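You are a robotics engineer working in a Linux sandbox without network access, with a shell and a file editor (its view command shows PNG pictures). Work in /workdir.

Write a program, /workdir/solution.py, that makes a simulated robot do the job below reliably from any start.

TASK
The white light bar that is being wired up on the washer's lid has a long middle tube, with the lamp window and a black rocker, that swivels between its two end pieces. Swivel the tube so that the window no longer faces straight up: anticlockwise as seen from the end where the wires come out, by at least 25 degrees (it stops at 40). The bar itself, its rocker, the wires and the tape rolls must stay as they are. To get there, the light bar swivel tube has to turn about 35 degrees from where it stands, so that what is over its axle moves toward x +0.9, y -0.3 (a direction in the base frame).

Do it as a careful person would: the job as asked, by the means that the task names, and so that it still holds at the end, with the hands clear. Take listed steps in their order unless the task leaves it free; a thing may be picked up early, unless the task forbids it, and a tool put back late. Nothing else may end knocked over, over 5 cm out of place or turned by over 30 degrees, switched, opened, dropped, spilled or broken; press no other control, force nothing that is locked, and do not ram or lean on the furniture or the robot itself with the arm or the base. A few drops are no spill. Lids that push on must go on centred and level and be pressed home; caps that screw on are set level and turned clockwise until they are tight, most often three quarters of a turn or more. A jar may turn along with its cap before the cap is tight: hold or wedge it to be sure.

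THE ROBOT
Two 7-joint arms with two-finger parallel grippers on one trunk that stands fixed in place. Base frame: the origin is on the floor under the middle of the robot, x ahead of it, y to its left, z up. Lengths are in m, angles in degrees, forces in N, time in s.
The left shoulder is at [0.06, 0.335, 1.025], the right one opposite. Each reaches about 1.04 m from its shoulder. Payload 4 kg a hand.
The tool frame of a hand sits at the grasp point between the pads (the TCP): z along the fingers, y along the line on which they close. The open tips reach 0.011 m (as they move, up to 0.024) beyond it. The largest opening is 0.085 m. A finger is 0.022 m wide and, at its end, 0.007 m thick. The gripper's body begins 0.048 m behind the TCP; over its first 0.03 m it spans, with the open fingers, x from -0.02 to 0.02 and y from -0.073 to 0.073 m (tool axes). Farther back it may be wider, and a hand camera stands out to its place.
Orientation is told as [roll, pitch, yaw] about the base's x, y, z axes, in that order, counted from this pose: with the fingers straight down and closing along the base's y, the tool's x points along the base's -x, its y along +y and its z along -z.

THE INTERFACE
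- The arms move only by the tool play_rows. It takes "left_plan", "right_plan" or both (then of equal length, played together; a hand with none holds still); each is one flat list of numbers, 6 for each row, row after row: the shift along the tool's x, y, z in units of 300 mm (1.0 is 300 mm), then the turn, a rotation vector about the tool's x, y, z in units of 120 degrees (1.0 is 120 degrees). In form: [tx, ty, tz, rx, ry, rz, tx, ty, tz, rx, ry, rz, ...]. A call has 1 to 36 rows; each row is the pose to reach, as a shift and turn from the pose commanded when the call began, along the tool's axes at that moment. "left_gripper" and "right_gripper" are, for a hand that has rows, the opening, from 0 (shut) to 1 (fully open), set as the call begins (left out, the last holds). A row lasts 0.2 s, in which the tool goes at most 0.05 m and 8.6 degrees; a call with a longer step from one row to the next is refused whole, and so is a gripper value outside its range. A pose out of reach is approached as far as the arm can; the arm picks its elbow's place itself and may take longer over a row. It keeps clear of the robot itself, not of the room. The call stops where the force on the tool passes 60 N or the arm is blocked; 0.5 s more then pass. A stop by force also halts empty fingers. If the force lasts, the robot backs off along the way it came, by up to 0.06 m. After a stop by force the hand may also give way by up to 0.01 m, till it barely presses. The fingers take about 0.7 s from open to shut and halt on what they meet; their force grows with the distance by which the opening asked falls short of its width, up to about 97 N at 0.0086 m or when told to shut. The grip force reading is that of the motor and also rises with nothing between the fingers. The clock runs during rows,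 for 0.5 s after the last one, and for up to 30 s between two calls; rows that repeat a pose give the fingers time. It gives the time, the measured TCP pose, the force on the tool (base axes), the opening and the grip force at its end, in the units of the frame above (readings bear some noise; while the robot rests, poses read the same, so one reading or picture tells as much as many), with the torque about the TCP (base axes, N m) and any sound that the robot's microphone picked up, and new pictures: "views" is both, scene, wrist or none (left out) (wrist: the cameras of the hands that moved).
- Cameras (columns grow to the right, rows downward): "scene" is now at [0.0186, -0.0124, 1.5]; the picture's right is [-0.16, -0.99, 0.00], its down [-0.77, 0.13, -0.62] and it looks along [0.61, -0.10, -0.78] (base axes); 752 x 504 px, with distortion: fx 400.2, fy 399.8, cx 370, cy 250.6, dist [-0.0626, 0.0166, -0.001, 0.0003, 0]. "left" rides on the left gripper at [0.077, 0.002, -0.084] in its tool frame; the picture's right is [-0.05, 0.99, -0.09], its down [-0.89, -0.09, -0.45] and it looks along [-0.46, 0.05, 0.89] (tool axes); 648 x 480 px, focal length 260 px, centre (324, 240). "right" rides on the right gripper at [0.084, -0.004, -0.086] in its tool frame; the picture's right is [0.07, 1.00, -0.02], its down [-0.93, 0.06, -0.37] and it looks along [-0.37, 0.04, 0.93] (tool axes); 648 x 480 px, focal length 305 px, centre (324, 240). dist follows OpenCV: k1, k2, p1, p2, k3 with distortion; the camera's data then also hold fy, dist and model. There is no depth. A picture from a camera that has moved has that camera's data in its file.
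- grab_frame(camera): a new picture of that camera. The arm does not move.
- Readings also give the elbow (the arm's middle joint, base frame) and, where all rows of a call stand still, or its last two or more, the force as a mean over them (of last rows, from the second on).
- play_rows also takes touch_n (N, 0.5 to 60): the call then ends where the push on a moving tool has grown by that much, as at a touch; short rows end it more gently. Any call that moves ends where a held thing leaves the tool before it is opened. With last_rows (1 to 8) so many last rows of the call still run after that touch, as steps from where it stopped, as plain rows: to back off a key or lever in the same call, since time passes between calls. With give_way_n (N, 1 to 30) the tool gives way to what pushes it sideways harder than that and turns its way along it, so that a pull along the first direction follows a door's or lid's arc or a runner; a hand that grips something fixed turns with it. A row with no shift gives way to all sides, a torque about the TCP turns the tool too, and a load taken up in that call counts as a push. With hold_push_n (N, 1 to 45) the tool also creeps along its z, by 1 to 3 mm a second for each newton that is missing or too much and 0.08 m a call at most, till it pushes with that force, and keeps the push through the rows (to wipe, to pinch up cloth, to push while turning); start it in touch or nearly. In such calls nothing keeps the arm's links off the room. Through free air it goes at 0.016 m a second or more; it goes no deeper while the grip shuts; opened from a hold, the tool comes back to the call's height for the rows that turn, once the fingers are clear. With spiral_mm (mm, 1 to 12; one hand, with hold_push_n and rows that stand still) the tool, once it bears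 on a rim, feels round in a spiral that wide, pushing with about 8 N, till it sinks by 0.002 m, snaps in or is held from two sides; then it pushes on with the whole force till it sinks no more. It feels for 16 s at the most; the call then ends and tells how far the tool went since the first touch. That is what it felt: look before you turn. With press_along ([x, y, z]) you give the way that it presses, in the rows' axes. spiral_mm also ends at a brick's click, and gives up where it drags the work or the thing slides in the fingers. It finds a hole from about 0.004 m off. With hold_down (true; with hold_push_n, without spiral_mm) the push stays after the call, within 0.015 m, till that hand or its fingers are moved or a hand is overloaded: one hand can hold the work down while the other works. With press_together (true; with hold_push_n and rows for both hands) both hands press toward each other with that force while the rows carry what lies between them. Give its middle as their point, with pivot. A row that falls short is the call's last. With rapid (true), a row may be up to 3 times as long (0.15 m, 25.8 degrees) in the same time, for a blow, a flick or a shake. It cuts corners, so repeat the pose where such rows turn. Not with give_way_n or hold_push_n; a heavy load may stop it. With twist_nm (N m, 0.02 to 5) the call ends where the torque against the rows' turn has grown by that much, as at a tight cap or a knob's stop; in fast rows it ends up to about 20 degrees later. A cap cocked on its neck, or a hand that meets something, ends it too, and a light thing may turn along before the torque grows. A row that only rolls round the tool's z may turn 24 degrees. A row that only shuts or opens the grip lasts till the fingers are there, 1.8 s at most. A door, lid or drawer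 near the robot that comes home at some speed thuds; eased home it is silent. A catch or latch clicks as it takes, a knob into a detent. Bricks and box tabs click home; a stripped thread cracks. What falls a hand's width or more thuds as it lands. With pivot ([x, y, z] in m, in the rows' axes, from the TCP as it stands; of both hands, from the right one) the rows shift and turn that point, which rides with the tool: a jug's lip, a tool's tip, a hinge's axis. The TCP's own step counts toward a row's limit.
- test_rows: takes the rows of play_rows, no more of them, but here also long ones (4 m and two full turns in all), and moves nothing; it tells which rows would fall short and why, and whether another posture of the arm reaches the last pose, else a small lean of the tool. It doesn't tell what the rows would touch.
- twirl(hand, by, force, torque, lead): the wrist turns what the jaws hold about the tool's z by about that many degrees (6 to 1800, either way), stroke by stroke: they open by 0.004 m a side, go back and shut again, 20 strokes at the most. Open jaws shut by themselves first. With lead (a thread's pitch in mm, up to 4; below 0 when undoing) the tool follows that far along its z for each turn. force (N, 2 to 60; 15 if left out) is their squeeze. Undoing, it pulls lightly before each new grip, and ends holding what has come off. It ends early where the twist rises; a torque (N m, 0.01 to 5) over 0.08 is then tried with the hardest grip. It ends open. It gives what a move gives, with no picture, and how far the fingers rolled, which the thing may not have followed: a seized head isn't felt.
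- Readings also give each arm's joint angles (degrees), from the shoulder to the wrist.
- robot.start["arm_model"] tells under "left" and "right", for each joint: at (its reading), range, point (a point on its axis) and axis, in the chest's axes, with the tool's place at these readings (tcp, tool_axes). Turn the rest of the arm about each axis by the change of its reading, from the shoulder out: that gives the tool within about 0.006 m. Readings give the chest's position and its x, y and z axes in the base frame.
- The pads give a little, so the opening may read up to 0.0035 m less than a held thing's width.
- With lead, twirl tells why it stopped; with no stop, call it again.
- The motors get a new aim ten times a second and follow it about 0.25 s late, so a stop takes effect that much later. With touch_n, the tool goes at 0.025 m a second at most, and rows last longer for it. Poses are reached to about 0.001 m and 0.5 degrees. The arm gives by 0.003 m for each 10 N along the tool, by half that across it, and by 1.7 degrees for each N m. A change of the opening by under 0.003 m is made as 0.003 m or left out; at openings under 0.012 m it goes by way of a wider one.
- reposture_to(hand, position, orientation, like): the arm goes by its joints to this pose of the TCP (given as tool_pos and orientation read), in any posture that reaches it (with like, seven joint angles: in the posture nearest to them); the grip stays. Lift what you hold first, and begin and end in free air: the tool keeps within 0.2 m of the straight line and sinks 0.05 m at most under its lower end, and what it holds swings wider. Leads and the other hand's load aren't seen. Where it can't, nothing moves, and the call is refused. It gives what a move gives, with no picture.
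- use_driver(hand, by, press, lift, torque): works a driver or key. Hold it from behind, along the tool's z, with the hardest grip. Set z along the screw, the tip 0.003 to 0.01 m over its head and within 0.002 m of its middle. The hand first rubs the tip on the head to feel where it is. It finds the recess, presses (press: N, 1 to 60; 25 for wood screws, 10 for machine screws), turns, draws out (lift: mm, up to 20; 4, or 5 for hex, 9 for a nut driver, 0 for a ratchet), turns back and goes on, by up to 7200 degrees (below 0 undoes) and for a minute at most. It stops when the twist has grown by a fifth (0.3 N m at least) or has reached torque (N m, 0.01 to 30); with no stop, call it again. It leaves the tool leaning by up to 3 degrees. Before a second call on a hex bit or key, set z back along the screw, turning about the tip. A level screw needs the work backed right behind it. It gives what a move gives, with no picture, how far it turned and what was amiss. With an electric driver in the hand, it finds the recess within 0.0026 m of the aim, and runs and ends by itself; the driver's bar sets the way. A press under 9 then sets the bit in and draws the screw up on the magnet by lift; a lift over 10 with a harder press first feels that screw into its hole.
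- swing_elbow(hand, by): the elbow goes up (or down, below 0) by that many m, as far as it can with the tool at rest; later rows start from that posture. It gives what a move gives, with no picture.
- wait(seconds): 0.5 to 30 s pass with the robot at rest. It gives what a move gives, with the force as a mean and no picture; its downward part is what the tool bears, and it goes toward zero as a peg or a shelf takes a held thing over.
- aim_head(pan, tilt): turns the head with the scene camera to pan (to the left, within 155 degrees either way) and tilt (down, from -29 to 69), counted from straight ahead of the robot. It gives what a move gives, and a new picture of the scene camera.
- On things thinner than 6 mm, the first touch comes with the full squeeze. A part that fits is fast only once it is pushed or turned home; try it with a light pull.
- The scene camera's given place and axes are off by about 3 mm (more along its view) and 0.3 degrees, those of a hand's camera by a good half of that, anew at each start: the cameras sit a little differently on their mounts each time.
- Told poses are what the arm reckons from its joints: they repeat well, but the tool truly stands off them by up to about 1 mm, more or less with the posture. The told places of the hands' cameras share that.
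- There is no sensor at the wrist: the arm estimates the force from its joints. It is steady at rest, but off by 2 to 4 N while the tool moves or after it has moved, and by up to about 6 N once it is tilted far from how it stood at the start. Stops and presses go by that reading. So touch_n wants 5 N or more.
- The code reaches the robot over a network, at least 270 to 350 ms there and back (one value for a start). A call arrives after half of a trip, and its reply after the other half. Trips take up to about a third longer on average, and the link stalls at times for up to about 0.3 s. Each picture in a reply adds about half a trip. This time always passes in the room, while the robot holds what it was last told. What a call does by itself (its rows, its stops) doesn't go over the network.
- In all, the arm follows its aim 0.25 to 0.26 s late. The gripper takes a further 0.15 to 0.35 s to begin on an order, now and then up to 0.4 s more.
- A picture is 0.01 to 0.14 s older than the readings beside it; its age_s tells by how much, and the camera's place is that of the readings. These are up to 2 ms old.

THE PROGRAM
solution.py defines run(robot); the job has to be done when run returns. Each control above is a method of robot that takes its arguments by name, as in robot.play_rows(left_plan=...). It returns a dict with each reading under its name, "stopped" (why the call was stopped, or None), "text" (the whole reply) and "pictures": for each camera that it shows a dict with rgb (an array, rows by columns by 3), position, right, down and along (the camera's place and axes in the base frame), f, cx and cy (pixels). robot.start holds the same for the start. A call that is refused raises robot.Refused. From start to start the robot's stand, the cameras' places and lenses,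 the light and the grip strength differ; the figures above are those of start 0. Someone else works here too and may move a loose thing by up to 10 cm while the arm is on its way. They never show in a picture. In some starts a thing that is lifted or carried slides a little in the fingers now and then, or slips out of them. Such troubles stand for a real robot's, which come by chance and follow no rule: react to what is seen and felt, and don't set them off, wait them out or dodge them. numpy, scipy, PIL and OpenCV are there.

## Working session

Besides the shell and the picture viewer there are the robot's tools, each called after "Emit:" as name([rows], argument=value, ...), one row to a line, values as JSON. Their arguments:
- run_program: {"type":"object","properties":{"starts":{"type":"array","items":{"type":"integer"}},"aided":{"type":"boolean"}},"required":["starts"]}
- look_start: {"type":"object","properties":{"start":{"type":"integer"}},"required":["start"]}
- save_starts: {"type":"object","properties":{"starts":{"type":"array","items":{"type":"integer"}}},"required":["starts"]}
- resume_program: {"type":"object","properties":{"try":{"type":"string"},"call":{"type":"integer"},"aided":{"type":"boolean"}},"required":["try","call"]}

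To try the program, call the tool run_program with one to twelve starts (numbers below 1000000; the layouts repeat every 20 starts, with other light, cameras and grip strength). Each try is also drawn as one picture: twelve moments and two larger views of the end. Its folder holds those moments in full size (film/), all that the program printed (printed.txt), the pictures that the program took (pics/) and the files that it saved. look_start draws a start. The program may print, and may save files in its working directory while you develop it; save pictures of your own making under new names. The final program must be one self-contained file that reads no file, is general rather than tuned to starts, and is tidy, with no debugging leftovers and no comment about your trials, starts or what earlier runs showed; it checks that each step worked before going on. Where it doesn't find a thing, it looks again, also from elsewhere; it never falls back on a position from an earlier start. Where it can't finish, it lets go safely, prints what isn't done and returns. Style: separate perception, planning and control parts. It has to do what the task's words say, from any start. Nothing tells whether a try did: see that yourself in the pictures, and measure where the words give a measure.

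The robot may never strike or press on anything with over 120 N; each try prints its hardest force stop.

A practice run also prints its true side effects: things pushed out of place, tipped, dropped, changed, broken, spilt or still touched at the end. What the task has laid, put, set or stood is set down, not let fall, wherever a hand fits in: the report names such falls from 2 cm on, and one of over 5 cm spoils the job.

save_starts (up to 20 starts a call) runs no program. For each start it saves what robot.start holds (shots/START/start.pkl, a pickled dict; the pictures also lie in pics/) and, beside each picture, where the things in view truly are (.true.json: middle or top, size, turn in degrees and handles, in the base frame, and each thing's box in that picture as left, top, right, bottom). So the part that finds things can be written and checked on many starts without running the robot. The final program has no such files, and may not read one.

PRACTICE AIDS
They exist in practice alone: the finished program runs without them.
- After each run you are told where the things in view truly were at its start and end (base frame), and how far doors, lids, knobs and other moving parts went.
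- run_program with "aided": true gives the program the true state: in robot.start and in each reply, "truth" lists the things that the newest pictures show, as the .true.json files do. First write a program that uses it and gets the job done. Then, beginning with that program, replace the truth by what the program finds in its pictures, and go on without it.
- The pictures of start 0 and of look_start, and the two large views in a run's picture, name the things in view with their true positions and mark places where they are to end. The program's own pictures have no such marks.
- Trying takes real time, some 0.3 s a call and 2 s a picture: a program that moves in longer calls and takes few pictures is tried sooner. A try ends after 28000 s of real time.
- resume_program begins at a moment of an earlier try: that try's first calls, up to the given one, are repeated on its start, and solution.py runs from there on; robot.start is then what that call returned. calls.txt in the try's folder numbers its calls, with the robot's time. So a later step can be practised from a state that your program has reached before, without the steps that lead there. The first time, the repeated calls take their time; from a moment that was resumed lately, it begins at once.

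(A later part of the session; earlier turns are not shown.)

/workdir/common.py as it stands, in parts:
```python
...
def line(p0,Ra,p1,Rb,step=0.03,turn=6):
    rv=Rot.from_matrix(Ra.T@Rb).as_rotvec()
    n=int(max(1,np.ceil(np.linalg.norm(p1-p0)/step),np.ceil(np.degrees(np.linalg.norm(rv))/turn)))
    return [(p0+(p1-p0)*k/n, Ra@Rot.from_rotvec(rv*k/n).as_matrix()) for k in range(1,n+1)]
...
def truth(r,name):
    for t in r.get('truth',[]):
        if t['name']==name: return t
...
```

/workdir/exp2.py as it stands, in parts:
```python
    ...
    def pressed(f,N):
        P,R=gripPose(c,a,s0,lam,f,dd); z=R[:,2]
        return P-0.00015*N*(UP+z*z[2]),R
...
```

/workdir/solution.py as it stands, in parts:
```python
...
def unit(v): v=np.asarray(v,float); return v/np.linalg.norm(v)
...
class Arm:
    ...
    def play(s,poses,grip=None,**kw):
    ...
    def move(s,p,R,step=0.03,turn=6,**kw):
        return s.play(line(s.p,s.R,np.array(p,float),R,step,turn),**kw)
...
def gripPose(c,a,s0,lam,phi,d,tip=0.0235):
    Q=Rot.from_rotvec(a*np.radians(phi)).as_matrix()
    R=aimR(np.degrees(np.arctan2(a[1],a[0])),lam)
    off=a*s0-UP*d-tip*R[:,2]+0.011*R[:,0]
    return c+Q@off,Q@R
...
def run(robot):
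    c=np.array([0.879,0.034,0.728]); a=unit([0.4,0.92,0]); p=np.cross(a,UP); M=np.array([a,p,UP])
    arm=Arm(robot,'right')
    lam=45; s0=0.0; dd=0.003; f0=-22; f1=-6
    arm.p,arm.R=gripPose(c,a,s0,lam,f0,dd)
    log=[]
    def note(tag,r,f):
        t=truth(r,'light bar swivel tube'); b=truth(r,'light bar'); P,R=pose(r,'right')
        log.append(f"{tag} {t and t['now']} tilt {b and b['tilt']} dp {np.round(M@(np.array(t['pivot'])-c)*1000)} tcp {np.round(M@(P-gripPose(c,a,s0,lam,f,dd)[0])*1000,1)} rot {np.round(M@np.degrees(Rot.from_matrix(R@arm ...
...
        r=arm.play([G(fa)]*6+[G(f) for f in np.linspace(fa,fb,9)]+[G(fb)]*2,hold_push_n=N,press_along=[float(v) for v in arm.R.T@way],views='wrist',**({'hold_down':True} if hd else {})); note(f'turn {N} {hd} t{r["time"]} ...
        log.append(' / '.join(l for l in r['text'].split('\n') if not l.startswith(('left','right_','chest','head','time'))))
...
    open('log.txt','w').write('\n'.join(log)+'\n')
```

```bash
cd /workdir; python3 - <<'E'
s=open('solution.py').read()
i=s.index("    def pressed(f,mm):")
s=s[:i]+'''    G=lambda f: gripPose(c,a,s0,lam,f,dd)
    way=-unit(UP+0.14*a+0.2*p)
    for N,fa,fb,hd in ((20,-22,-7,True),(20,-7,-22,False),(40,-22,-7,True),(40,-7,-22,False),(20,-22,-7,False)):
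        r=arm.play([G(fa)]*6+[G(f) for f in np.linspace(fa,fb,9)]+[G(fb)]*2,hold_push_n=N,press_along=[float(v) for v in arm.R.T@way],views='wrist',**({'hold_down':True} if hd else {})); note(f'turn {N} {hd} t{r["time"]}',r,fb)
        log.append(' / '.join(l for l in r['text'].split('\\n') if not l.startswith(('left','right_','chest','head','time'))))
        r=arm.play([(arm.p,arm.R)]*3,views='wrist'); note('   rest',r,fb)
    r=arm.play([(arm.p,arm.R)]*4,grip=0.47,views='wrist'); note('   open',r,fb)
    r=arm.move(arm.p+0.03*UP,arm.R,step=0.01,views='wrist'); note('   up30',r,fb)
    open('log.txt','w').write('\\n'.join(log)+'\\n')
'''
open('solution.py','w').write(s)
E
```

```text
(no output)
```

Emit:
resume_program(try="005_start7", call=9, aided=true)

```text
start 7: the program ran to its end; ended at 57 s after 12 calls; force stops 0; side effects: the hand isn't clear of light tube; picture: runs/008_start7/film.png
truly, at the start (base frame, m): light bar swivel tube middle [0.879, 0.034, 0.729], turned to -0.0 degrees (shut -40.0, open 40.0); multimeter dial middle [0.377, -0.184, 0.751], turned to 0.0 degrees (shut 0.0, open 120.0); red meter probe middle [0.511, -0.161, 0.722], turned -88.0 degrees; black wire offcut middle [0.479, -0.224, 0.717]; red wire offcut middle [0.531, -0.235, 0.717]; black meter probe middle [0.511, -0.128, 0.722], turned -88.0 degrees; red test lead middle [0.569, -0.246, 0.718]; black test lead middle [0.574, -0.249, 0.718]; white cable offcut middle [0.6, -0.222, 0.718]; multimeter middle [0.376, -0.17, 0.73], turned -88.0 degrees; first black tape strip middle [0.794, 0.025, 0.724], its own corners [[0.823, 0.034, 0.716], [0.779, -0.001, 0.716], [0.778, -0.001, 0.733], [0.823, 0.034, 0.733]], 8% lying open; red cable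 wire middle [0.84, 0.18, 0.717]; black insulating tape roll middle [0.808, 0.007, 0.724], turned -13.0 degrees; second black tape strip middle [0.806, -0.017, 0.724], its own corners [[0.779, -0.003, 0.716], [0.835, -0.008, 0.716], [0.835, -0.008, 0.733], [0.779, -0.003, 0.733]], 9% lying open
truly, at the end (base frame, m): light bar swivel tube middle [0.875, 0.033, 0.729], turned to -8.5 degrees (shut -40.0, open 40.0); light bar middle [0.874, 0.033, 0.728], turned -114.0 degrees; light bar rocker switch middle [0.888, 0.06, 0.74], turned to -12.0 degrees (shut -12.0, open 12.0); black insulating tape roll middle [0.808, 0.007, 0.724], turned -13.0 degrees; first red tape strip middle [0.925, 0.008, 0.724], its own corners [[0.937, 0.037, 0.716], [0.934, -0.02, 0.716], [0.934, -0.02, 0.732], [0.937, 0.037, 0.732]], 10% lying open; first black tape strip middle [0.794, 0.025, 0.724], its own corners [[0.823, 0.034, 0.716], [0.779, -0.001, 0.716], [0.778, -0.001, 0.733], [0.823, 0.034, 0.733]], 8% lying open; second black tape strip middle [0.806, -0.017, 0.724], its own corners [[0.779, -0.003, 0.716], [0.835, -0.008, 0.716], [0.835, -0.008, 0.733], [0.779, -0.003, 0.733]], 9% lying open; red insulating tape roll middle [0.943, 0.005, 0.724], turned -68.0 degrees; wash tub lid middle [0.877, 0.107, 0.709], turned to -0.0 degrees (shut 0.0, open 104.0); second red tape strip middle [0.959, -0.003, 0.724], its own corners [[0.936, -0.02, 0.716], [0.959, 0.026, 0.716], [0.959, 0.026, 0.732], [0.936, -0.02, 0.732]], 10% lying open; red lamp lead middle [0.907, 0.134, 0.718]; black lamp lead end middle [0.844, 0.14, 0.717], turned -13.0 degrees; black cable wire end middle [0.843, 0.141, 0.717], turned -13.0 degrees; black lamp lead middle [0.875, 0.147, 0.717]; red lamp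 lead end middle [0.962, 0.112, 0.717], turned 24.0 degrees; black cable wire middle [0.853, 0.167, 0.717]
truly, parts that move: light bar swivel tube turns from -40 (shut) to 40 (open) degrees: -0 at the start, -13.5 to 6.9 on the way, -8.5 at the end; multimeter dial turns from 0 (shut) to 120 (open) degrees: 0 at the start, 0 to 0 on the way, 0 at the end; light bar rocker switch turns from -12 (shut) to 12 (open) degrees: -12 at the start, -12 to -12 on the way, -12 at the end; wash tub lid turns from 0 (shut) to 104 (open) degrees: -0 at the start, -0 to -0 on the way, -0 at the end
STOP stopped in row 17 (right hand): the arm was blocked; the commanded pose is now the measured one
STOP stopped in row 17 (right hand): the arm was blocked; the commanded pose is now the measured one
```

```bash
cd /workdir; d=$(ls -dt runs/* | head -1); echo $d; cat $d/log.txt
```

```text
runs/008_start7
turn 20 True t25.1 -13.5 tilt 0 dp [ 1. -0.  0.] tcp [-0.2  0.1 -0. ] rot [-1.2  1.6  0.1] F [-4.4 -5.7 24.7] T [-0.61  0.   -0.25] w 0.0269 42.4
right joints allow a turn about the tool's z of: [260.0, -110.0]
   rest -13.5 tilt 0 dp [ 1. -0.  0.] tcp [-0.2  0.1 -0. ] rot [-1.2  1.7  0.2] F [-4.3 -5.6 24.7] T [-0.59  0.05 -0.24] w 0.0269 42.5
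turn 20 False t31.0 1.7 tilt 0 dp [ 1. -0.  0.] tcp [0.2 0.1 0.1] rot [-1.4  1.3  0.2] F [-1.8 -2.7 21. ] T [-0.36 -0.13  0.02] w 0.0269 42.7
right joints allow a turn about the tool's z of: [290.0, -140.0]
   rest 1.7 tilt 0 dp [ 1. -0.  0.] tcp [0.3 0.1 0.1] rot [-1.4  1.2  0. ] F [-2.8 -3.7 21.6] T [-0.41 -0.38  0.01] w 0.0269 42.8
turn 40 True t37.5 -5.6 tilt 0 dp [1. 1. 0.] tcp [-0.2  0.1 -2.2] rot [0. 0. 0.] F [-2.7 -3.6  3.5] T [-0.36 -0.18 -0.33] w 0.0262 40.5
right joints allow a turn about the tool's z of: [260.0, -110.0] / stops so far: 1 / stopped in row 17 (right hand): the arm was blocked; the commanded pose is now the measured one
   rest -5.6 tilt 0 dp [2. 1. 0.] tcp [-0.   1.  -2.1] rot [-0.   0.1 -0.2] F [-3.3 -2.9  4.2] T [-0.49  0.04 -0.25] w 0.0262 40.4
turn 40 False t44.0 6.9 tilt 0 dp [1. 2. 0.] tcp [-0.1  2.2 -2.6] rot [0. 0. 0.] F [-4.  -4.5  5.4] T [-0.36  0.16 -0.09] w 0.0269 42.5
right joints allow a turn about the tool's z of: [300.0, -140.0] / stops so far: 2 / stopped in row 17 (right hand): the arm was blocked; the commanded pose is now the measured one
   rest 6.9 tilt 0 dp [1. 2. 0.] tcp [ 0.1  3.  -2.7] rot [-0.   0.1 -0.1] F [-2.8 -2.6  4.7] T [-0.42  0.32 -0.13] w 0.0269 41.9
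turn 20 False t49.9 -8.4 tilt 0 dp [0. 1. 0.] tcp [-0.9  0.8 -2.2] rot [-1.3  1.5 -0.3] F [-0.6 -0.7 23.6] T [-0.47  0.1  -0.34] w 0.0269 41.4
right joints allow a turn about the tool's z of: [260.0, -110.0] / stops so far: 2
   rest -8.5 tilt 0 dp [0. 0. 0.] tcp [-1.   0.8 -2.3] rot [-1.2  1.6 -0.3] F [-0.9 -0.9 23.7] T [-0.45  0.13 -0.33] w 0.0269 42.3
   open -8.5 tilt 0 dp [-1.  0.  0.] tcp [-1.7  1.1 -2.1] rot [-1.3  1.7 -0.4] F [-3.9 -2.5  1.4] T [-0.19  0.01 -0.22] w 0.0403 0.1
   up30 -8.5 tilt 0 dp [-3. -4.  0.] tcp [-6.1 -7.2 -0.2] rot [ 0.1 -0.1  0.1] F [-2.3 -3.1 -0.2] T [-0.46  0.2  -0.34] w 0.0403 0.1
```

```bash
cd /workdir; cat > t5.py <<'E'
import pickle,numpy as np,cv2
rows=[]
for s in (0,3,14):
    S=pickle.load(open(f'runs/005_start{s}/shots.pkl','rb'))
    rows.append(np.hstack([S[k]['pictures']['right']['rgb'][40:480,200:450] for k in ('survey','orbit-40','orbit0','after0','after1','side')]))
cv2.imwrite('/tmp/a.png',np.clip(np.vstack(rows)[...,::-1]*1.3,0,255).astype(np.uint8))
E
python3 t5.py
```

```text
(no output)
```

View /tmp/a.png

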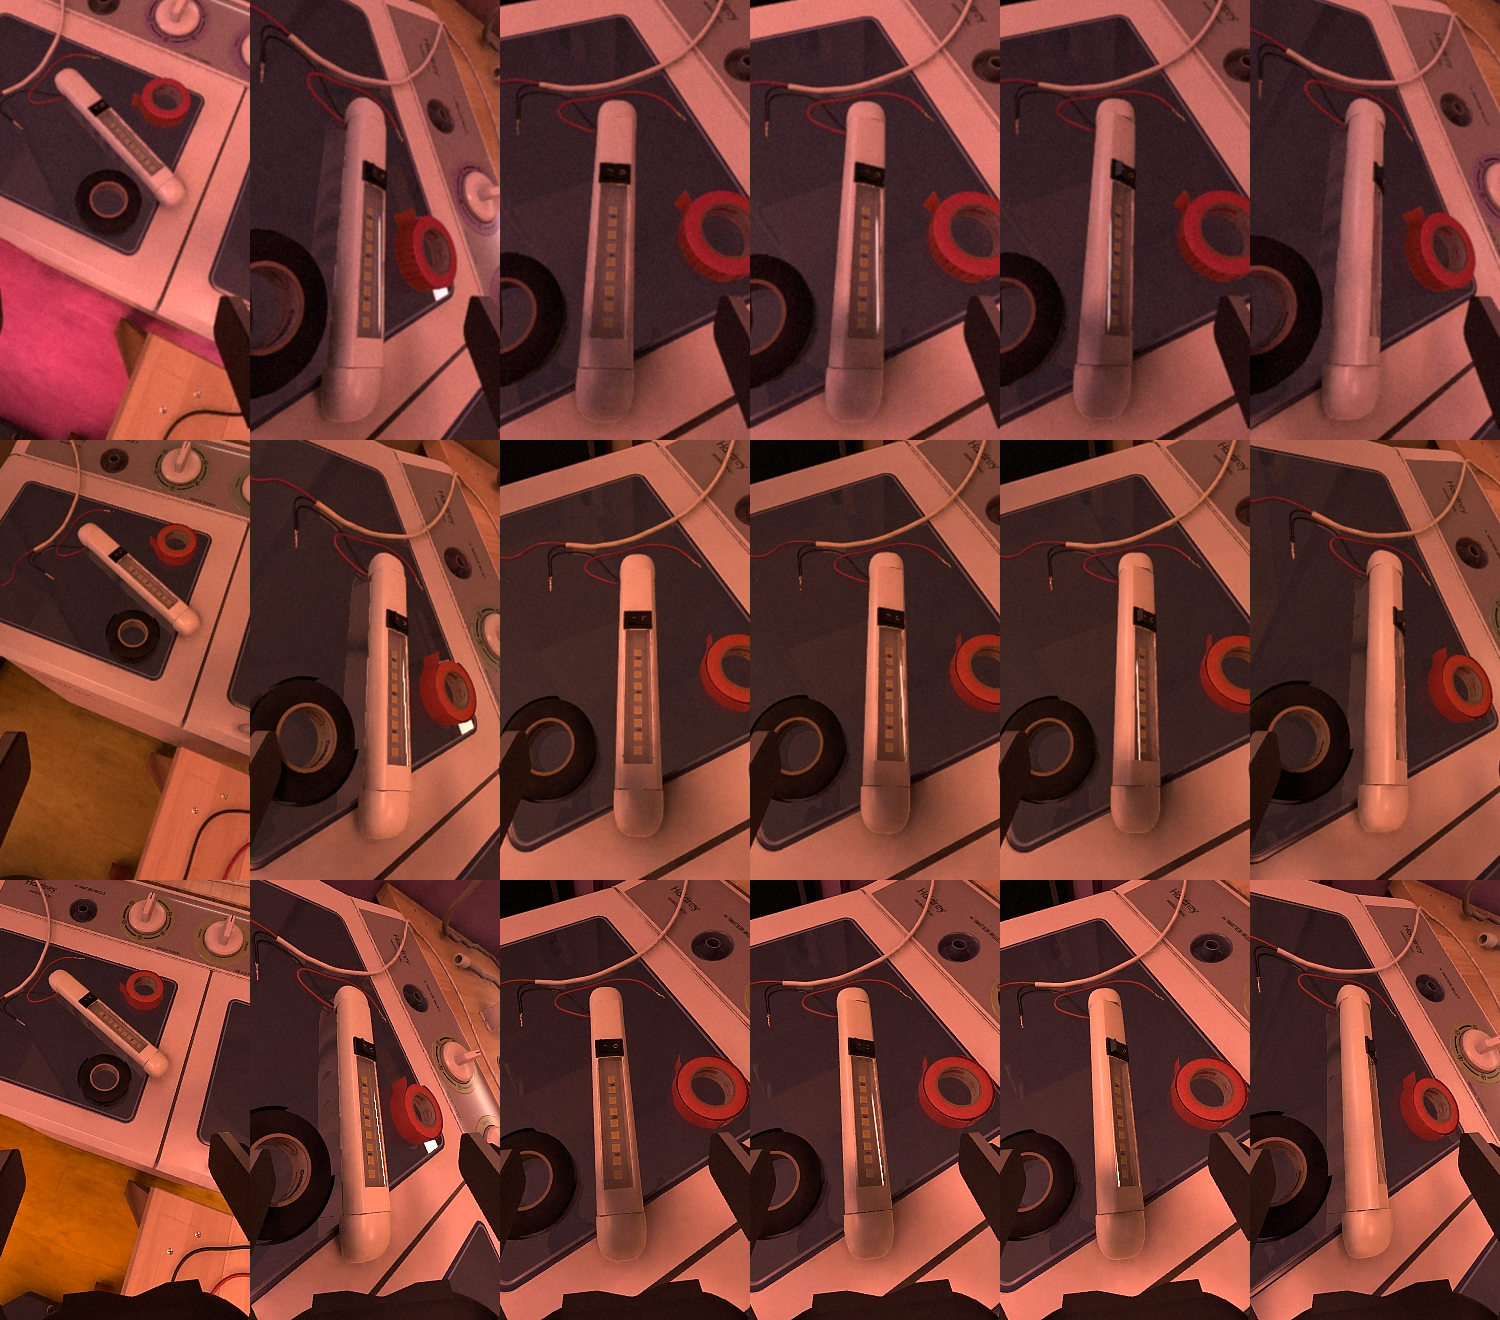

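```bash
cd /workdir; cat > t6.py <<'E'
import pickle,numpy as np,cv2
from common import *
def proj(pic,P):
    d=P-pic['position']; z=d@pic['along']
    return np.stack([d@pic['right']/z*pic['f']+pic['cx'],d@pic['down']/z*pic['f']+pic['cy']],-1)
out=[]
for s,k,f in [(14,'orbit-40',-40),(14,'orbit0',0),(14,'after0',0),(14,'after1',0),(0,'after1',0)]:
    r=pickle.load(open(f'runs/005_start{s}/shots.pkl','rb'))[k]; pic=r['pictures']['right']
    T=truth(r,'light bar swivel tube'); c=np.array(T['pivot']); a=-unit(T['axis']); p=np.cross(a,UP)
    Q=Rot.from_rotvec(a*np.radians(f)).as_matrix()
    u,v=np.meshgrid(np.arange(-125,115,0.2)/1000,np.arange(-20,20,0.2)/1000)
    P=c-u[...,None]*a-v[...,None]*(Q@p)+0.01*Q@UP
    m=proj(pic,P).astype(np.float32)-0.5
    im=cv2.remap(pic['rgb'],m[...,0],m[...,1],cv2.INTER_CUBIC)
    im=np.clip(im*220./np.percentile(im.reshape(-1,3),90,axis=0),0,255).astype(np.uint8)
    for k in range(25,1200,50): cv2.line(im,(k,0),(k,15 if (k-625)%250==0 else 6),(0,255,0),1)
    out.append(im)
cv2.imwrite('/tmp/a.png',np.vstack(out)[...,::-1])
E
python3 t6.py
```

```text
(no output)
```

View /tmp/a.png

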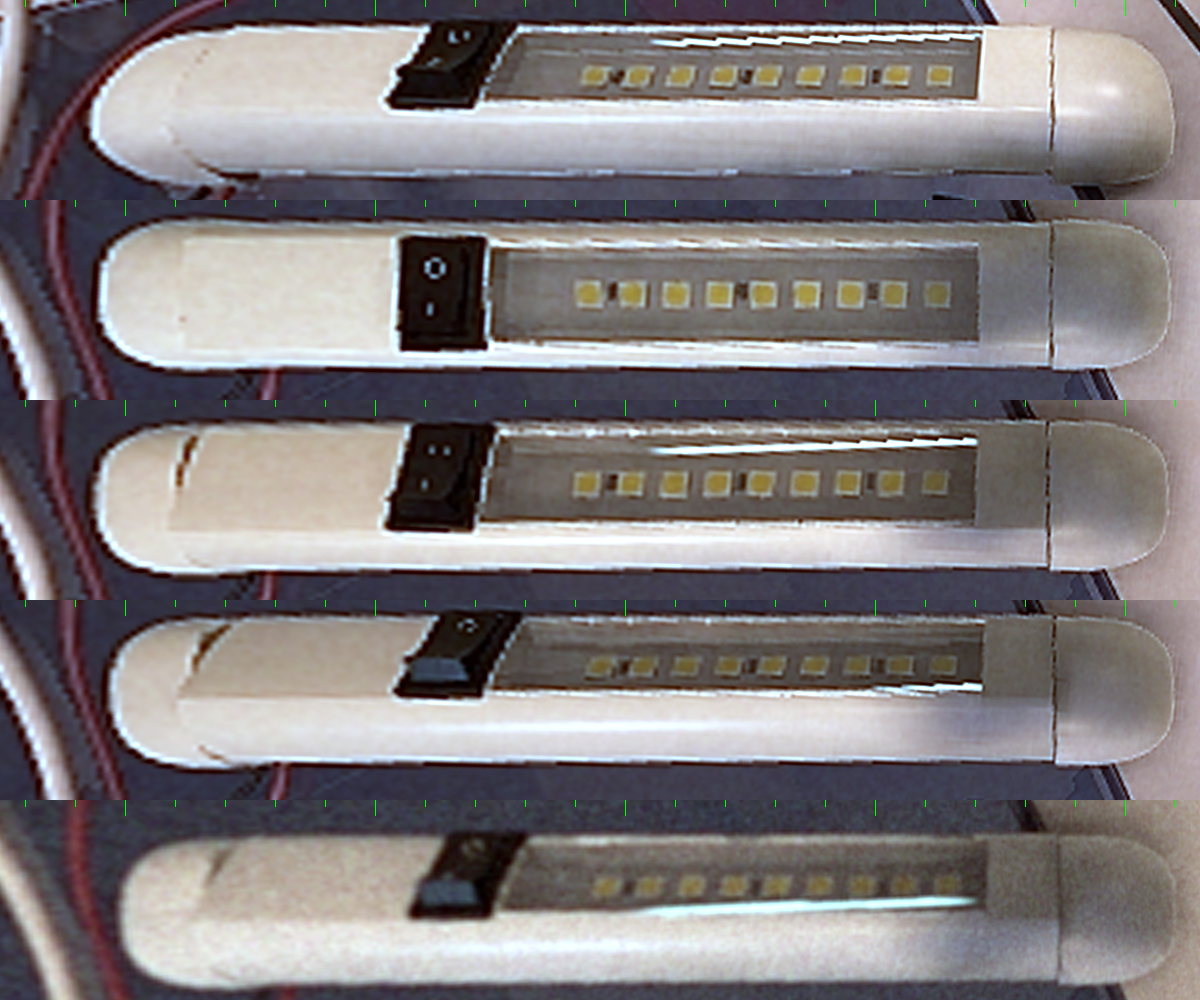

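```bash
mkdir -p /workdir/src; cd /workdir; cat > src/a_perception.py <<'E'
"""Swivel the middle tube of the light bar that lies on the washer's lid.

The right hand finds the bar with its camera, pinches the tube beside the lamp
window and rolls it about its axle in short strokes. The bar lies loose, so the
hand presses it onto the lid meanwhile, which keeps the end pieces flat. The
window's angle is measured in a picture after every stroke.

Lengths are in m, angles in degrees, forces in N.
"""
from dataclasses import dataclass, replace

import cv2
import numpy as np
from scipy.ndimage import map_coordinates
from scipy.optimize import least_squares
from scipy.spatial.transform import Rotation

UP = np.array([0.0, 0.0, 1.0])

# The bar's shape at scale 1. Places along it count from its middle toward the wires.
BAR_END = 0.1115
TUBE_END = 0.085
TUBE_RADIUS = 0.0151
AXLE_HEIGHT = 0.014
FACE_HEIGHT = 0.0108
ROCKER_SPAN = (0.0255, 0.0415)
ROCKER_HALF_WIDTH = 0.0105
ROCKER_HEIGHT = 0.0115
WINDOW_SPAN = (-0.071, 0.024)
WINDOW_HALF_WIDTH = 0.009
USUAL_SCALE = 0.94
SCALE_RANGE = (0.78, 1.12)

# The tape rolls at scale 1: inner and outer radius of the tape, and its height.
BLACK_ROLL = (0.021, 0.035)
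RED_ROLL = (0.019, 0.029)
ROLL_HEIGHT = 0.021


class NotDone(Exception):
    """The job cannot be carried on."""


def unit(vector):
    return vector / np.linalg.norm(vector, axis=-1, keepdims=True)


def sin(angle):
    return np.sin(np.radians(angle))


def cos(angle):
    return np.cos(np.radians(angle))


def level(heading):
    """The level unit vector at this heading."""
    return np.array([cos(heading), sin(heading), 0.0])


# ----------------------------------------------------------------------------
# Perception
# ----------------------------------------------------------------------------

@dataclass(frozen=True)
class Bar:
    """Where the light bar lies and how its tube stands."""
    centre: np.ndarray   # the middle of the axle
    heading: float       # of the axle, toward the wires
    scale: float
    swivel: float = 0.0  # of the window from straight up, anticlockwise seen from the wires

    @property
    def along(self):
        return level(self.heading)

    def axes(self, roll=0.0):
        """Rows: along the axle, the way the top has to go, and up; rolled about the axle."""
        across = level(self.heading - 90)
        return np.array([self.along,
                         across * cos(roll) - UP * sin(roll),
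                         across * sin(roll) + UP * cos(roll)])


class View:
    """A picture together with its camera's geometry."""

    def __init__(self, picture):
        self.rgb = np.asarray(picture["rgb"], np.float32)
        self.grey = cv2.GaussianBlur(self.rgb.mean(axis=2), (0, 0), 0.6)
        self.position = np.asarray(picture["position"], float)
        self.axes = np.array([picture[name] for name in ("right", "down", "along")], float)
        self.focal = np.array([picture["f"], picture.get("fy", picture["f"])])
        self.middle = np.array([picture["cx"], picture["cy"]]) - 0.5
        self.radial = picture.get("dist", (0.0, 0.0))[:2]

    def project(self, points):
        """The column and row at which each point shows."""
        local = (points - self.position) @ self.axes.T
        flat = local[..., :2] / np.maximum(local[..., 2:], 1e-3)
        square = np.minimum((flat ** 2).sum(axis=-1, keepdims=True), 2.0)
        bend = 1 + self.radial[0] * square + self.radial[1] * square ** 2
        return flat * bend * self.focal + self.middle

    def top_down(self, image, centre, heading, half_size, cell):
        """Redraw an image on a level grid whose columns run along heading.

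        Returns the drawing and the place of each of its cells.
        """
        steps = np.arange(-half_size, half_size, cell)
        places = (centre + steps[None, :, None] * level(heading)
                  + steps[:, None, None] * level(heading - 90))
        pixels = self.project(places).astype(np.float32)
        drawing = cv2.remap(image, pixels, None, cv2.INTER_LINEAR,
                            borderValue=cv2.mean(image))
        return drawing, places

    def slide(self, bar, factor):
        """The bar that looks the same from here, factor times as far off and as large."""
        return replace(bar, scale=bar.scale * factor,
                       centre=self.position + factor * (bar.centre - self.position))


def draw_bar(scale, swivel, slant, cell):
    """The bar's brightness on a level grid through its axle.

    slant tells how far a point seems to shift, along and across the bar, per
    unit of its height. Returns the drawing and the cell of the bar's middle.
    """
    step = cell / scale
    half_width = TUBE_RADIUS * np.hypot(1, slant[1])
    first, last = int(-0.08 / step), int((BAR_END + 0.01) / step)
    side = int((half_width + 0.009) / step)
    x, y = np.meshgrid(np.arange(first, last + 1) * step, np.arange(-side, side + 1) * step)

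    def inside(depth):
        return np.clip(0.5 + depth / (1.5 * step), 0, 1)

    def patch(span, half):
        sides = np.array([-half, half])
        heights = FACE_HEIGHT * cos(swivel) - sides * sin(swivel)
        low, high = FACE_HEIGHT * sin(swivel) + sides * cos(swivel) + heights * slant[1]
        along = x - heights.mean() * slant[0]
        return inside(np.min([along - span[0], span[1] - along, y - low, high - y], axis=0))

    past_end = np.maximum(x - (BAR_END - half_width), 0)
    drawing = (0.3 + 0.7 * inside(half_width - np.hypot(past_end, y))
               - 0.4 * patch(WINDOW_SPAN, WINDOW_HALF_WIDTH)
               - 0.9 * patch(ROCKER_SPAN, ROCKER_HALF_WIDTH))
    return drawing.astype(np.float32), (side, -first)


def match_bar(view, centre, half_size, headings, scales, swivels=(0.0,), cell=0.0025):
    """The best likeness of the bar on the level through centre, and its correlation."""
    sight = centre - view.position
    best, best_score = None, -np.inf
    for heading in headings:
        drawing, places = view.top_down(view.grey, centre, heading, half_size, cell)
        slant = np.array([level(heading), level(heading - 90)]) @ sight / -sight[2]
        for scale in scales:
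            for swivel in swivels:
                pattern, middle = draw_bar(scale, swivel, slant, cell)
                scores = cv2.matchTemplate(drawing, pattern, cv2.TM_CCOEFF_NORMED)
                _, score, _, (column, row) = cv2.minMaxLoc(scores)
                if score > best_score:
                    place = places[row + middle[0], column + middle[1]]
                    best, best_score = Bar(place, heading, scale, swivel), score
    return best, best_score


def sight_of(bar, view):
    """The camera's roll about the bar's axle from straight up, and its distance from it."""
    _, across, up = bar.axes() @ (view.position - bar.centre)
    return np.degrees(np.arctan2(across, up)), np.hypot(across, up)


class Edges:
    """Points on the edges of the tube's outline, rocker and window that a view shows."""

    def __init__(self, bar, view):
        self.view = view
        turned_away = bar.swivel - sight_of(bar, view)[0]
        marks = []  # (part, place on the tube, direction to the edge's darker side)
        for side in (-1, 1):
            marks += [("outline", (x, side * TUBE_RADIUS, 0), (0, side, 0))
                      for x in np.linspace(-0.065, 0.075, 22)]
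            if side * turned_away < 22:
                marks += [("rocker", (x, side * ROCKER_HALF_WIDTH, ROCKER_HEIGHT), (0, -side, 0))
                          for x in np.linspace(ROCKER_SPAN[0] + 0.003, ROCKER_SPAN[1] - 0.003, 8)]
                marks += [("window", (x, side * WINDOW_HALF_WIDTH, FACE_HEIGHT), (0, -side, 0))
                          for x in np.linspace(-0.03, WINDOW_SPAN[1] - 0.004, 8)]
        for y in np.linspace(-0.006, 0.006, 5):
            marks += [("rocker", (ROCKER_SPAN[0], y, ROCKER_HEIGHT), (1, 0, 0)),
                      ("rocker", (ROCKER_SPAN[1], y, ROCKER_HEIGHT), (-1, 0, 0)),
                      ("window", (WINDOW_SPAN[0], y, FACE_HEIGHT), (1, 0, 0))]
        self.part, self.places, darker = (np.array(column) for column in zip(*marks))

        self.expected = self.pixels(bar)
        self.tangent = unit(self.pixels(bar, 0.001 * np.cross(darker, UP)) - self.expected)
        normal = self.tangent[:, ::-1] * (1, -1)
        to_dark = self.pixels(bar, 0.001 * darker) - self.expected
        self.normal = normal * np.sign((normal * to_dark).sum(axis=1, keepdims=True))
        self.found = self.expected
        self.clear = np.zeros(len(marks), bool)

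    def pixels(self, bar, shift=0.0):
        """Where the points would show for this bar."""
        places = (self.places + shift) * bar.scale
        roll, distance = sight_of(bar, self.view)
        bulge = 1 + 0.5 * (TUBE_RADIUS * bar.scale / distance) ** 2
        offsets = np.where((self.part == "outline")[:, None],
                           places * (1, bulge, 1) @ bar.axes(roll),
                           places @ bar.axes(bar.swivel))
        return self.view.project(bar.centre + offsets)

    def search(self, reach):
        """Look for the step from light to dark within reach pixels of each point."""
        steps = np.arange(-reach - 0.75, reach + 0.8, 0.125)
        spots = (self.expected[:, None, None] + steps[:, None, None] * self.normal[:, None, None]
                 + np.array([-1.5, 0, 1.5])[:, None] * self.tangent[:, None, None])
        profile = map_coordinates(self.view.grey, [spots[..., 1], spots[..., 0]],
                                  order=1, mode="nearest").mean(axis=2)
        drop, steps = profile[:, :-12] - profile[:, 12:], steps[6:-6]
        best = (drop * np.exp(-0.3 * (steps / reach) ** 2)).argmax(axis=1)
        each = np.arange(len(best))
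        self.found = self.expected + steps[best, None] * self.normal
        self.clear = drop[each, best] > 0.06 * profile[each, best] + 1.5

    def misses(self, bar):
        """How many pixels each found edge lies off this bar's."""
        return ((self.pixels(bar) - self.found) * self.normal).sum(axis=1) * self.clear

    def support(self, bar):
        """The share of points that bear the bar out, on the outline or the rocker if less."""
        agree = self.clear & (np.abs(self.misses(bar)) < 1.3)
        return min(agree[self.part == part].mean() for part in ("outline", "rocker"))


def fit_bar(views, bar):
    """Fit a nearly right bar to the edges in the views; one view leaves its height as it is.

    Returns the bar and its support in the view that agrees least.
    """
    freedom = np.array([1, 1, len(views) > 1]) * 0.001

    def changed(change):
        return Bar(bar.centre + change[:3] * freedom, bar.heading + change[3],
                   bar.scale + 0.01 * change[4], bar.swivel + 3 * change[5])

    def misses(change):
        trial = changed(change)
        return np.concatenate([each.misses(trial) for each in edges] + [0.05 * change])

    for reach in (5, 4, 3, 2, 2):
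        edges = [Edges(bar, view) for view in views]
        for each in edges:
            each.search(reach)
        bar = changed(least_squares(misses, np.zeros(6), loss="cauchy", f_scale=reach / 4).x)
    return bar, min(each.support(bar) for each in edges)


def spot_bar(view, centre):
    """Search a wide area round centre for the bar; its distance is judged by its size."""
    bar, _ = match_bar(view, centre, 0.42, np.arange(0, 360, 4),
                       np.geomspace(0.62, 1.4, 10), cell=0.003)
    return find_bar(view, view.slide(bar, USUAL_SCALE / bar.scale))


def find_bar(view, guess):
    """The bar in one view, near the guess and on its level; None if it is not there."""
    swivels = np.arange(-40, 41, 10)
    bar, _ = match_bar(view, guess.centre, 0.26, guess.heading + np.arange(-36, 37, 3),
                       guess.scale * np.geomspace(0.84, 1.19, 7), (guess.swivel,))
    bar, likeness = match_bar(view, bar.centre, 0.16, bar.heading + np.arange(-2, 3),
                              bar.scale * np.array([0.97, 1, 1.03]), swivels, cell=0.0015)
    bar, support = fit_bar([view], bar)
    DEBUG.append((likeness, support))
    return bar if likeness > 0.55 and support > 0.55 else None


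def triangulate_bar(views, sightings):
    """The bar that two views show; None if they do not show it at the same place."""
    rays = [bar.centre - view.position for view, bar in zip(views, sightings)]
    factors = np.linalg.lstsq(np.column_stack([rays[0], -rays[1]]),
                              views[1].position - views[0].position, rcond=None)[0]
    bar, support = fit_bar(views, views[1].slide(sightings[1], factors[1]))
    DEBUG.append((support,))
    return bar if support > 0.5 and SCALE_RANGE[0] < bar.scale < SCALE_RANGE[1] else None
DEBUG=[]
E
cat > t7.py <<'E'
import sys,pickle,time,glob; sys.path.insert(0,'src')
from a_perception import *
from common import truth
np.set_printoptions(suppress=True,precision=1)
def tb(r,k):
    T=truth(r,'light bar swivel tube'); a=-np.array(T['axis'])
    return Bar(np.array(T['pivot']),np.degrees(np.arctan2(a[1],a[0])),k,-T['now'])
def rep(tag,b,t):
    if b is None: print(tag,None,np.round(np.array(DEBUG[-1])*100)); return
    print(f'{tag:9s}',t.axes()@(b.centre-t.centre)*1000,f'h{b.heading-t.heading:.1f} k{b.scale/t.scale:.3f} sw {b.swivel:.1f}/{t.swivel:.1f}',np.round(np.array(DEBUG[-1])*100))
if __name__=='__main__':
  for d in sorted(glob.glob('runs/005*')):
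    S=pickle.load(open(d+'/shots.pkl','rb')); k=truth(S['orbit0'],'light bar')['size'][0]/0.223
    t=tb(S['orbit0'],k); print(d)
    t0=time.time(); b=spot_bar(View(S['head']['pictures']['scene']),np.array([0.8,0,0.78])); rep('head',b,t)
    b=spot_bar(View(S['survey']['pictures']['right']),np.array([0.8,0,0.78])); rep('survey',b,t)
    V=[View(S[n]['pictures']['right']) for n in ('orbit-40','orbit0')]
    B=[find_bar(v,b) for v in V]; print(np.round(np.array(DEBUG[-2:])*100).tolist(),round(time.time()-t0,1))
    b=triangulate_bar(V,B); rep('stereo',b,t)
    for n in ('after0','after1'):
        b=find_bar(View(S[n]['pictures']['right']),b); rep(n,b,tb(S[n],k))
E
python3 t7.py
```

```text
runs/005_start0
head      [-23.2 -47.2  39.7] h-0.1 k0.928 sw -4.4/0.0 [88. 98.]
survey    [-10.3 -12.4  23.8] h0.2 k0.932 sw -1.7/0.0 [95. 95.]
[[86.0, 86.0], [89.0, 100.0]] 4.2
stereo    [-2.4 -1.5  1. ] h0.3 k0.996 sw -1.1/0.0 [84.]
after0    [-1.5 -1.1  1. ] h0.3 k0.998 sw 17.0/18.9 [86. 95.]
after1    [-1.5 -1.7  1. ] h0.3 k1.000 sw 35.4/38.1 [88. 95.]
runs/005_start14
head      [-17.5 -36.9  32.7] h-0.4 k0.945 sw -3.5/0.0 [89. 98.]
survey    [-7.1 -5.9 17.2] h0.0 k0.958 sw -3.1/0.0 [95. 95.]
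[[87.0, 98.0], [89.0, 100.0]] 3.7
stereo    [ 2.3  1.3 -1.4] h0.2 k1.028 sw -1.5/0.0 [95.]
after0    [ 2.8  1.1 -1.4] h0.3 k1.027 sw 17.5/20.4 [87. 89.]
after1    [ 0.8  2.4 -1.4] h0.2 k1.017 sw 36.9/40.0 [89. 95.]
runs/005_start15
head      [  40.9  115.8 -130.1] h0.8 k1.167 sw -3.3/0.0 [90. 98.]
survey    [ 12.1  11.3 -29.7] h0.1 k1.095 sw -2.7/0.0 [95. 95.]
[[87.0, 77.0], [90.0, 100.0]] 3.7
stereo    [-1.3 -0.4  0.3] h0.1 k0.989 sw -1.4/0.0 [86.]
after0    [-1.   0.2  0.3] h-0.4 k0.991 sw 18.8/20.9 [89. 95.]
after1    [-2.2 -0.1  0.3] h-0.0 k0.990 sw 37.3/40.0 [90. 95.]
runs/005_start3
head      [ 28.2  62.9 -56.6] h-0.2 k1.071 sw -3.6/0.0 [91. 98.]
survey    [  5.3   5.8 -10.7] h-0.3 k1.052 sw -2.5/0.0 [94. 95.]
[[89.0, 89.0], [91.0, 100.0]] 3.6
stereo    [-0.6  2.   2.1] h-0.1 k1.012 sw -1.2/0.0 [84.]
after0    [-1.5  2.2  2.1] h-0.2 k1.008 sw 15.6/18.0 [90. 91.]
after1    [-1.6  1.9  2.1] h0.0 k1.011 sw 34.0/36.4 [90. 93.]
runs/005_start5
head      [ 31.6  61.2 -56.6] h-0.0 k1.076 sw -2.9/0.0 [90. 98.]
survey    [ 5.   2.8 -9.1] h0.1 k1.042 sw -1.5/0.0 [95. 92.]
[[88.0, 84.0], [93.0, 100.0]] 3.4
stereo    [-1.2 -0.5  1.1] h0.2 k0.996 sw -1.6/0.0 [84.]
after0    [-0.5  0.1  1.1] h0.2 k1.001 sw 19.1/20.4 [89. 95.]
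after1    [-0.5 -0.5  1.1] h0.3 k1.000 sw 38.1/40.0 [90. 93.]
runs/005_start7
head      [ 29.8  61.  -62.6] h0.5 k1.071 sw -4.3/0.0 [89. 98.]
survey    [  9.2   5.9 -17.6] h0.4 k1.074 sw -2.5/0.0 [94. 95.]
[[87.0, 86.0], [90.0, 100.0]] 3.8
stereo    [-2.  -1.   1.2] h0.4 k1.016 sw -1.3/0.0 [95.]
after0    [-2.4 -2.4  1.2] h0.0 k1.011 sw -0.4/0.1 [ 91. 100.]
after1    [-2.  -0.9  1.2] h0.3 k1.015 sw -0.4/0.3 [ 90. 100.]
```

```bash
cd /workdir; cat > t8.py <<'E'
import sys,pickle,time,glob; sys.path.insert(0,'src')
import a_perception as A
from a_perception import *
from t7 import tb,truth
np.set_printoptions(suppress=True,precision=2)
items=[]
for d in sorted(glob.glob('runs/005*')):
    S=pickle.load(open(d+'/shots.pkl','rb')); k=truth(S['orbit0'],'light bar')['size'][0]/0.223
    for n in ('orbit0','after0','after1','orbit-20'):
        t=tb(S[n],k); v=View(S[n]['pictures']['right']); b=find_bar(v,t); e=Edges(b,v); e.search(2)
        items.append((v,replace(b,swivel=t.swivel,scale=k),e,e.places.copy()))
def res(x):
    out=[]
    for i,(v,b,e,P0) in enumerate(items):
        P=P0.copy(); o=e.part=='outline'; r=e.part=='rocker'; w=e.part=='window'
        P[o,1]+=np.sign(P[o,1])*x[0]/1e3
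        m=r&(abs(P0[:,1])>0.008); P[m,1]+=np.sign(P[m,1])*x[1]/1e3; P[r,2]+=x[2]/1e3
        m=w&(abs(P0[:,1])>0.008); P[m,1]+=np.sign(P[m,1])*x[3]/1e3; P[w,2]+=x[4]/1e3
        P[P0[:,0]==ROCKER_SPAN[0],0]-=x[5]/1e3; P[P0[:,0]==ROCKER_SPAN[1],0]+=x[5]/1e3; P[P0[:,0]==WINDOW_SPAN[0],0]+=x[6]/1e3
        e.places=P; y=x[7+3*i:10+3*i]
        out.append(e.misses(replace(b,centre=b.centre+np.array([y[0],y[1],0])/1e3,heading=b.heading+y[2])))
    return np.concatenate(out)
x=least_squares(res,np.zeros(7+3*len(items)),loss='cauchy',f_scale=0.5).x
print(x[:7]); print(x[7:].reshape(-1,3).mean(0), np.median(abs(res(x))))
E
python3 t8.py
cat > t9.py <<'E'
import sys,pickle,time,glob; sys.path.insert(0,'src')
from a_perception import *
from t7 import tb,truth
rows=[]
for d in sorted(glob.glob('runs/005*')):
    S=pickle.load(open(d+'/shots.pkl','rb')); k=truth(S['orbit0'],'light bar')['size'][0]/0.223
    t=tb(S['orbit0'],k); v=View(S['survey']['pictures']['right'])
    im,_=v.top_down(v.rgb,t.centre+0.007*k*UP,t.heading,0.17,0.0015)
    L=np.log(im+6); g=np.log(im.mean(2)+6); red=L[...,0]-L[...,1]
    f=lambda x: np.repeat(cv2.normalize(x,None,0,255,cv2.NORM_MINMAX)[...,None],3,2)
    rows.append(np.vstack([im*1.3,f(g),f(red)]))
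cv2.imwrite('/tmp/a.png',np.clip(np.hstack(rows)[...,::-1],0,255).astype(np.uint8))
E
python3 t9.py
```

```text
[ 0.17  0.66 -0.61  0.22 -0.58  0.03 -0.73]
[ 0.23  0.57 -0.02] 0.1874849206091233
```

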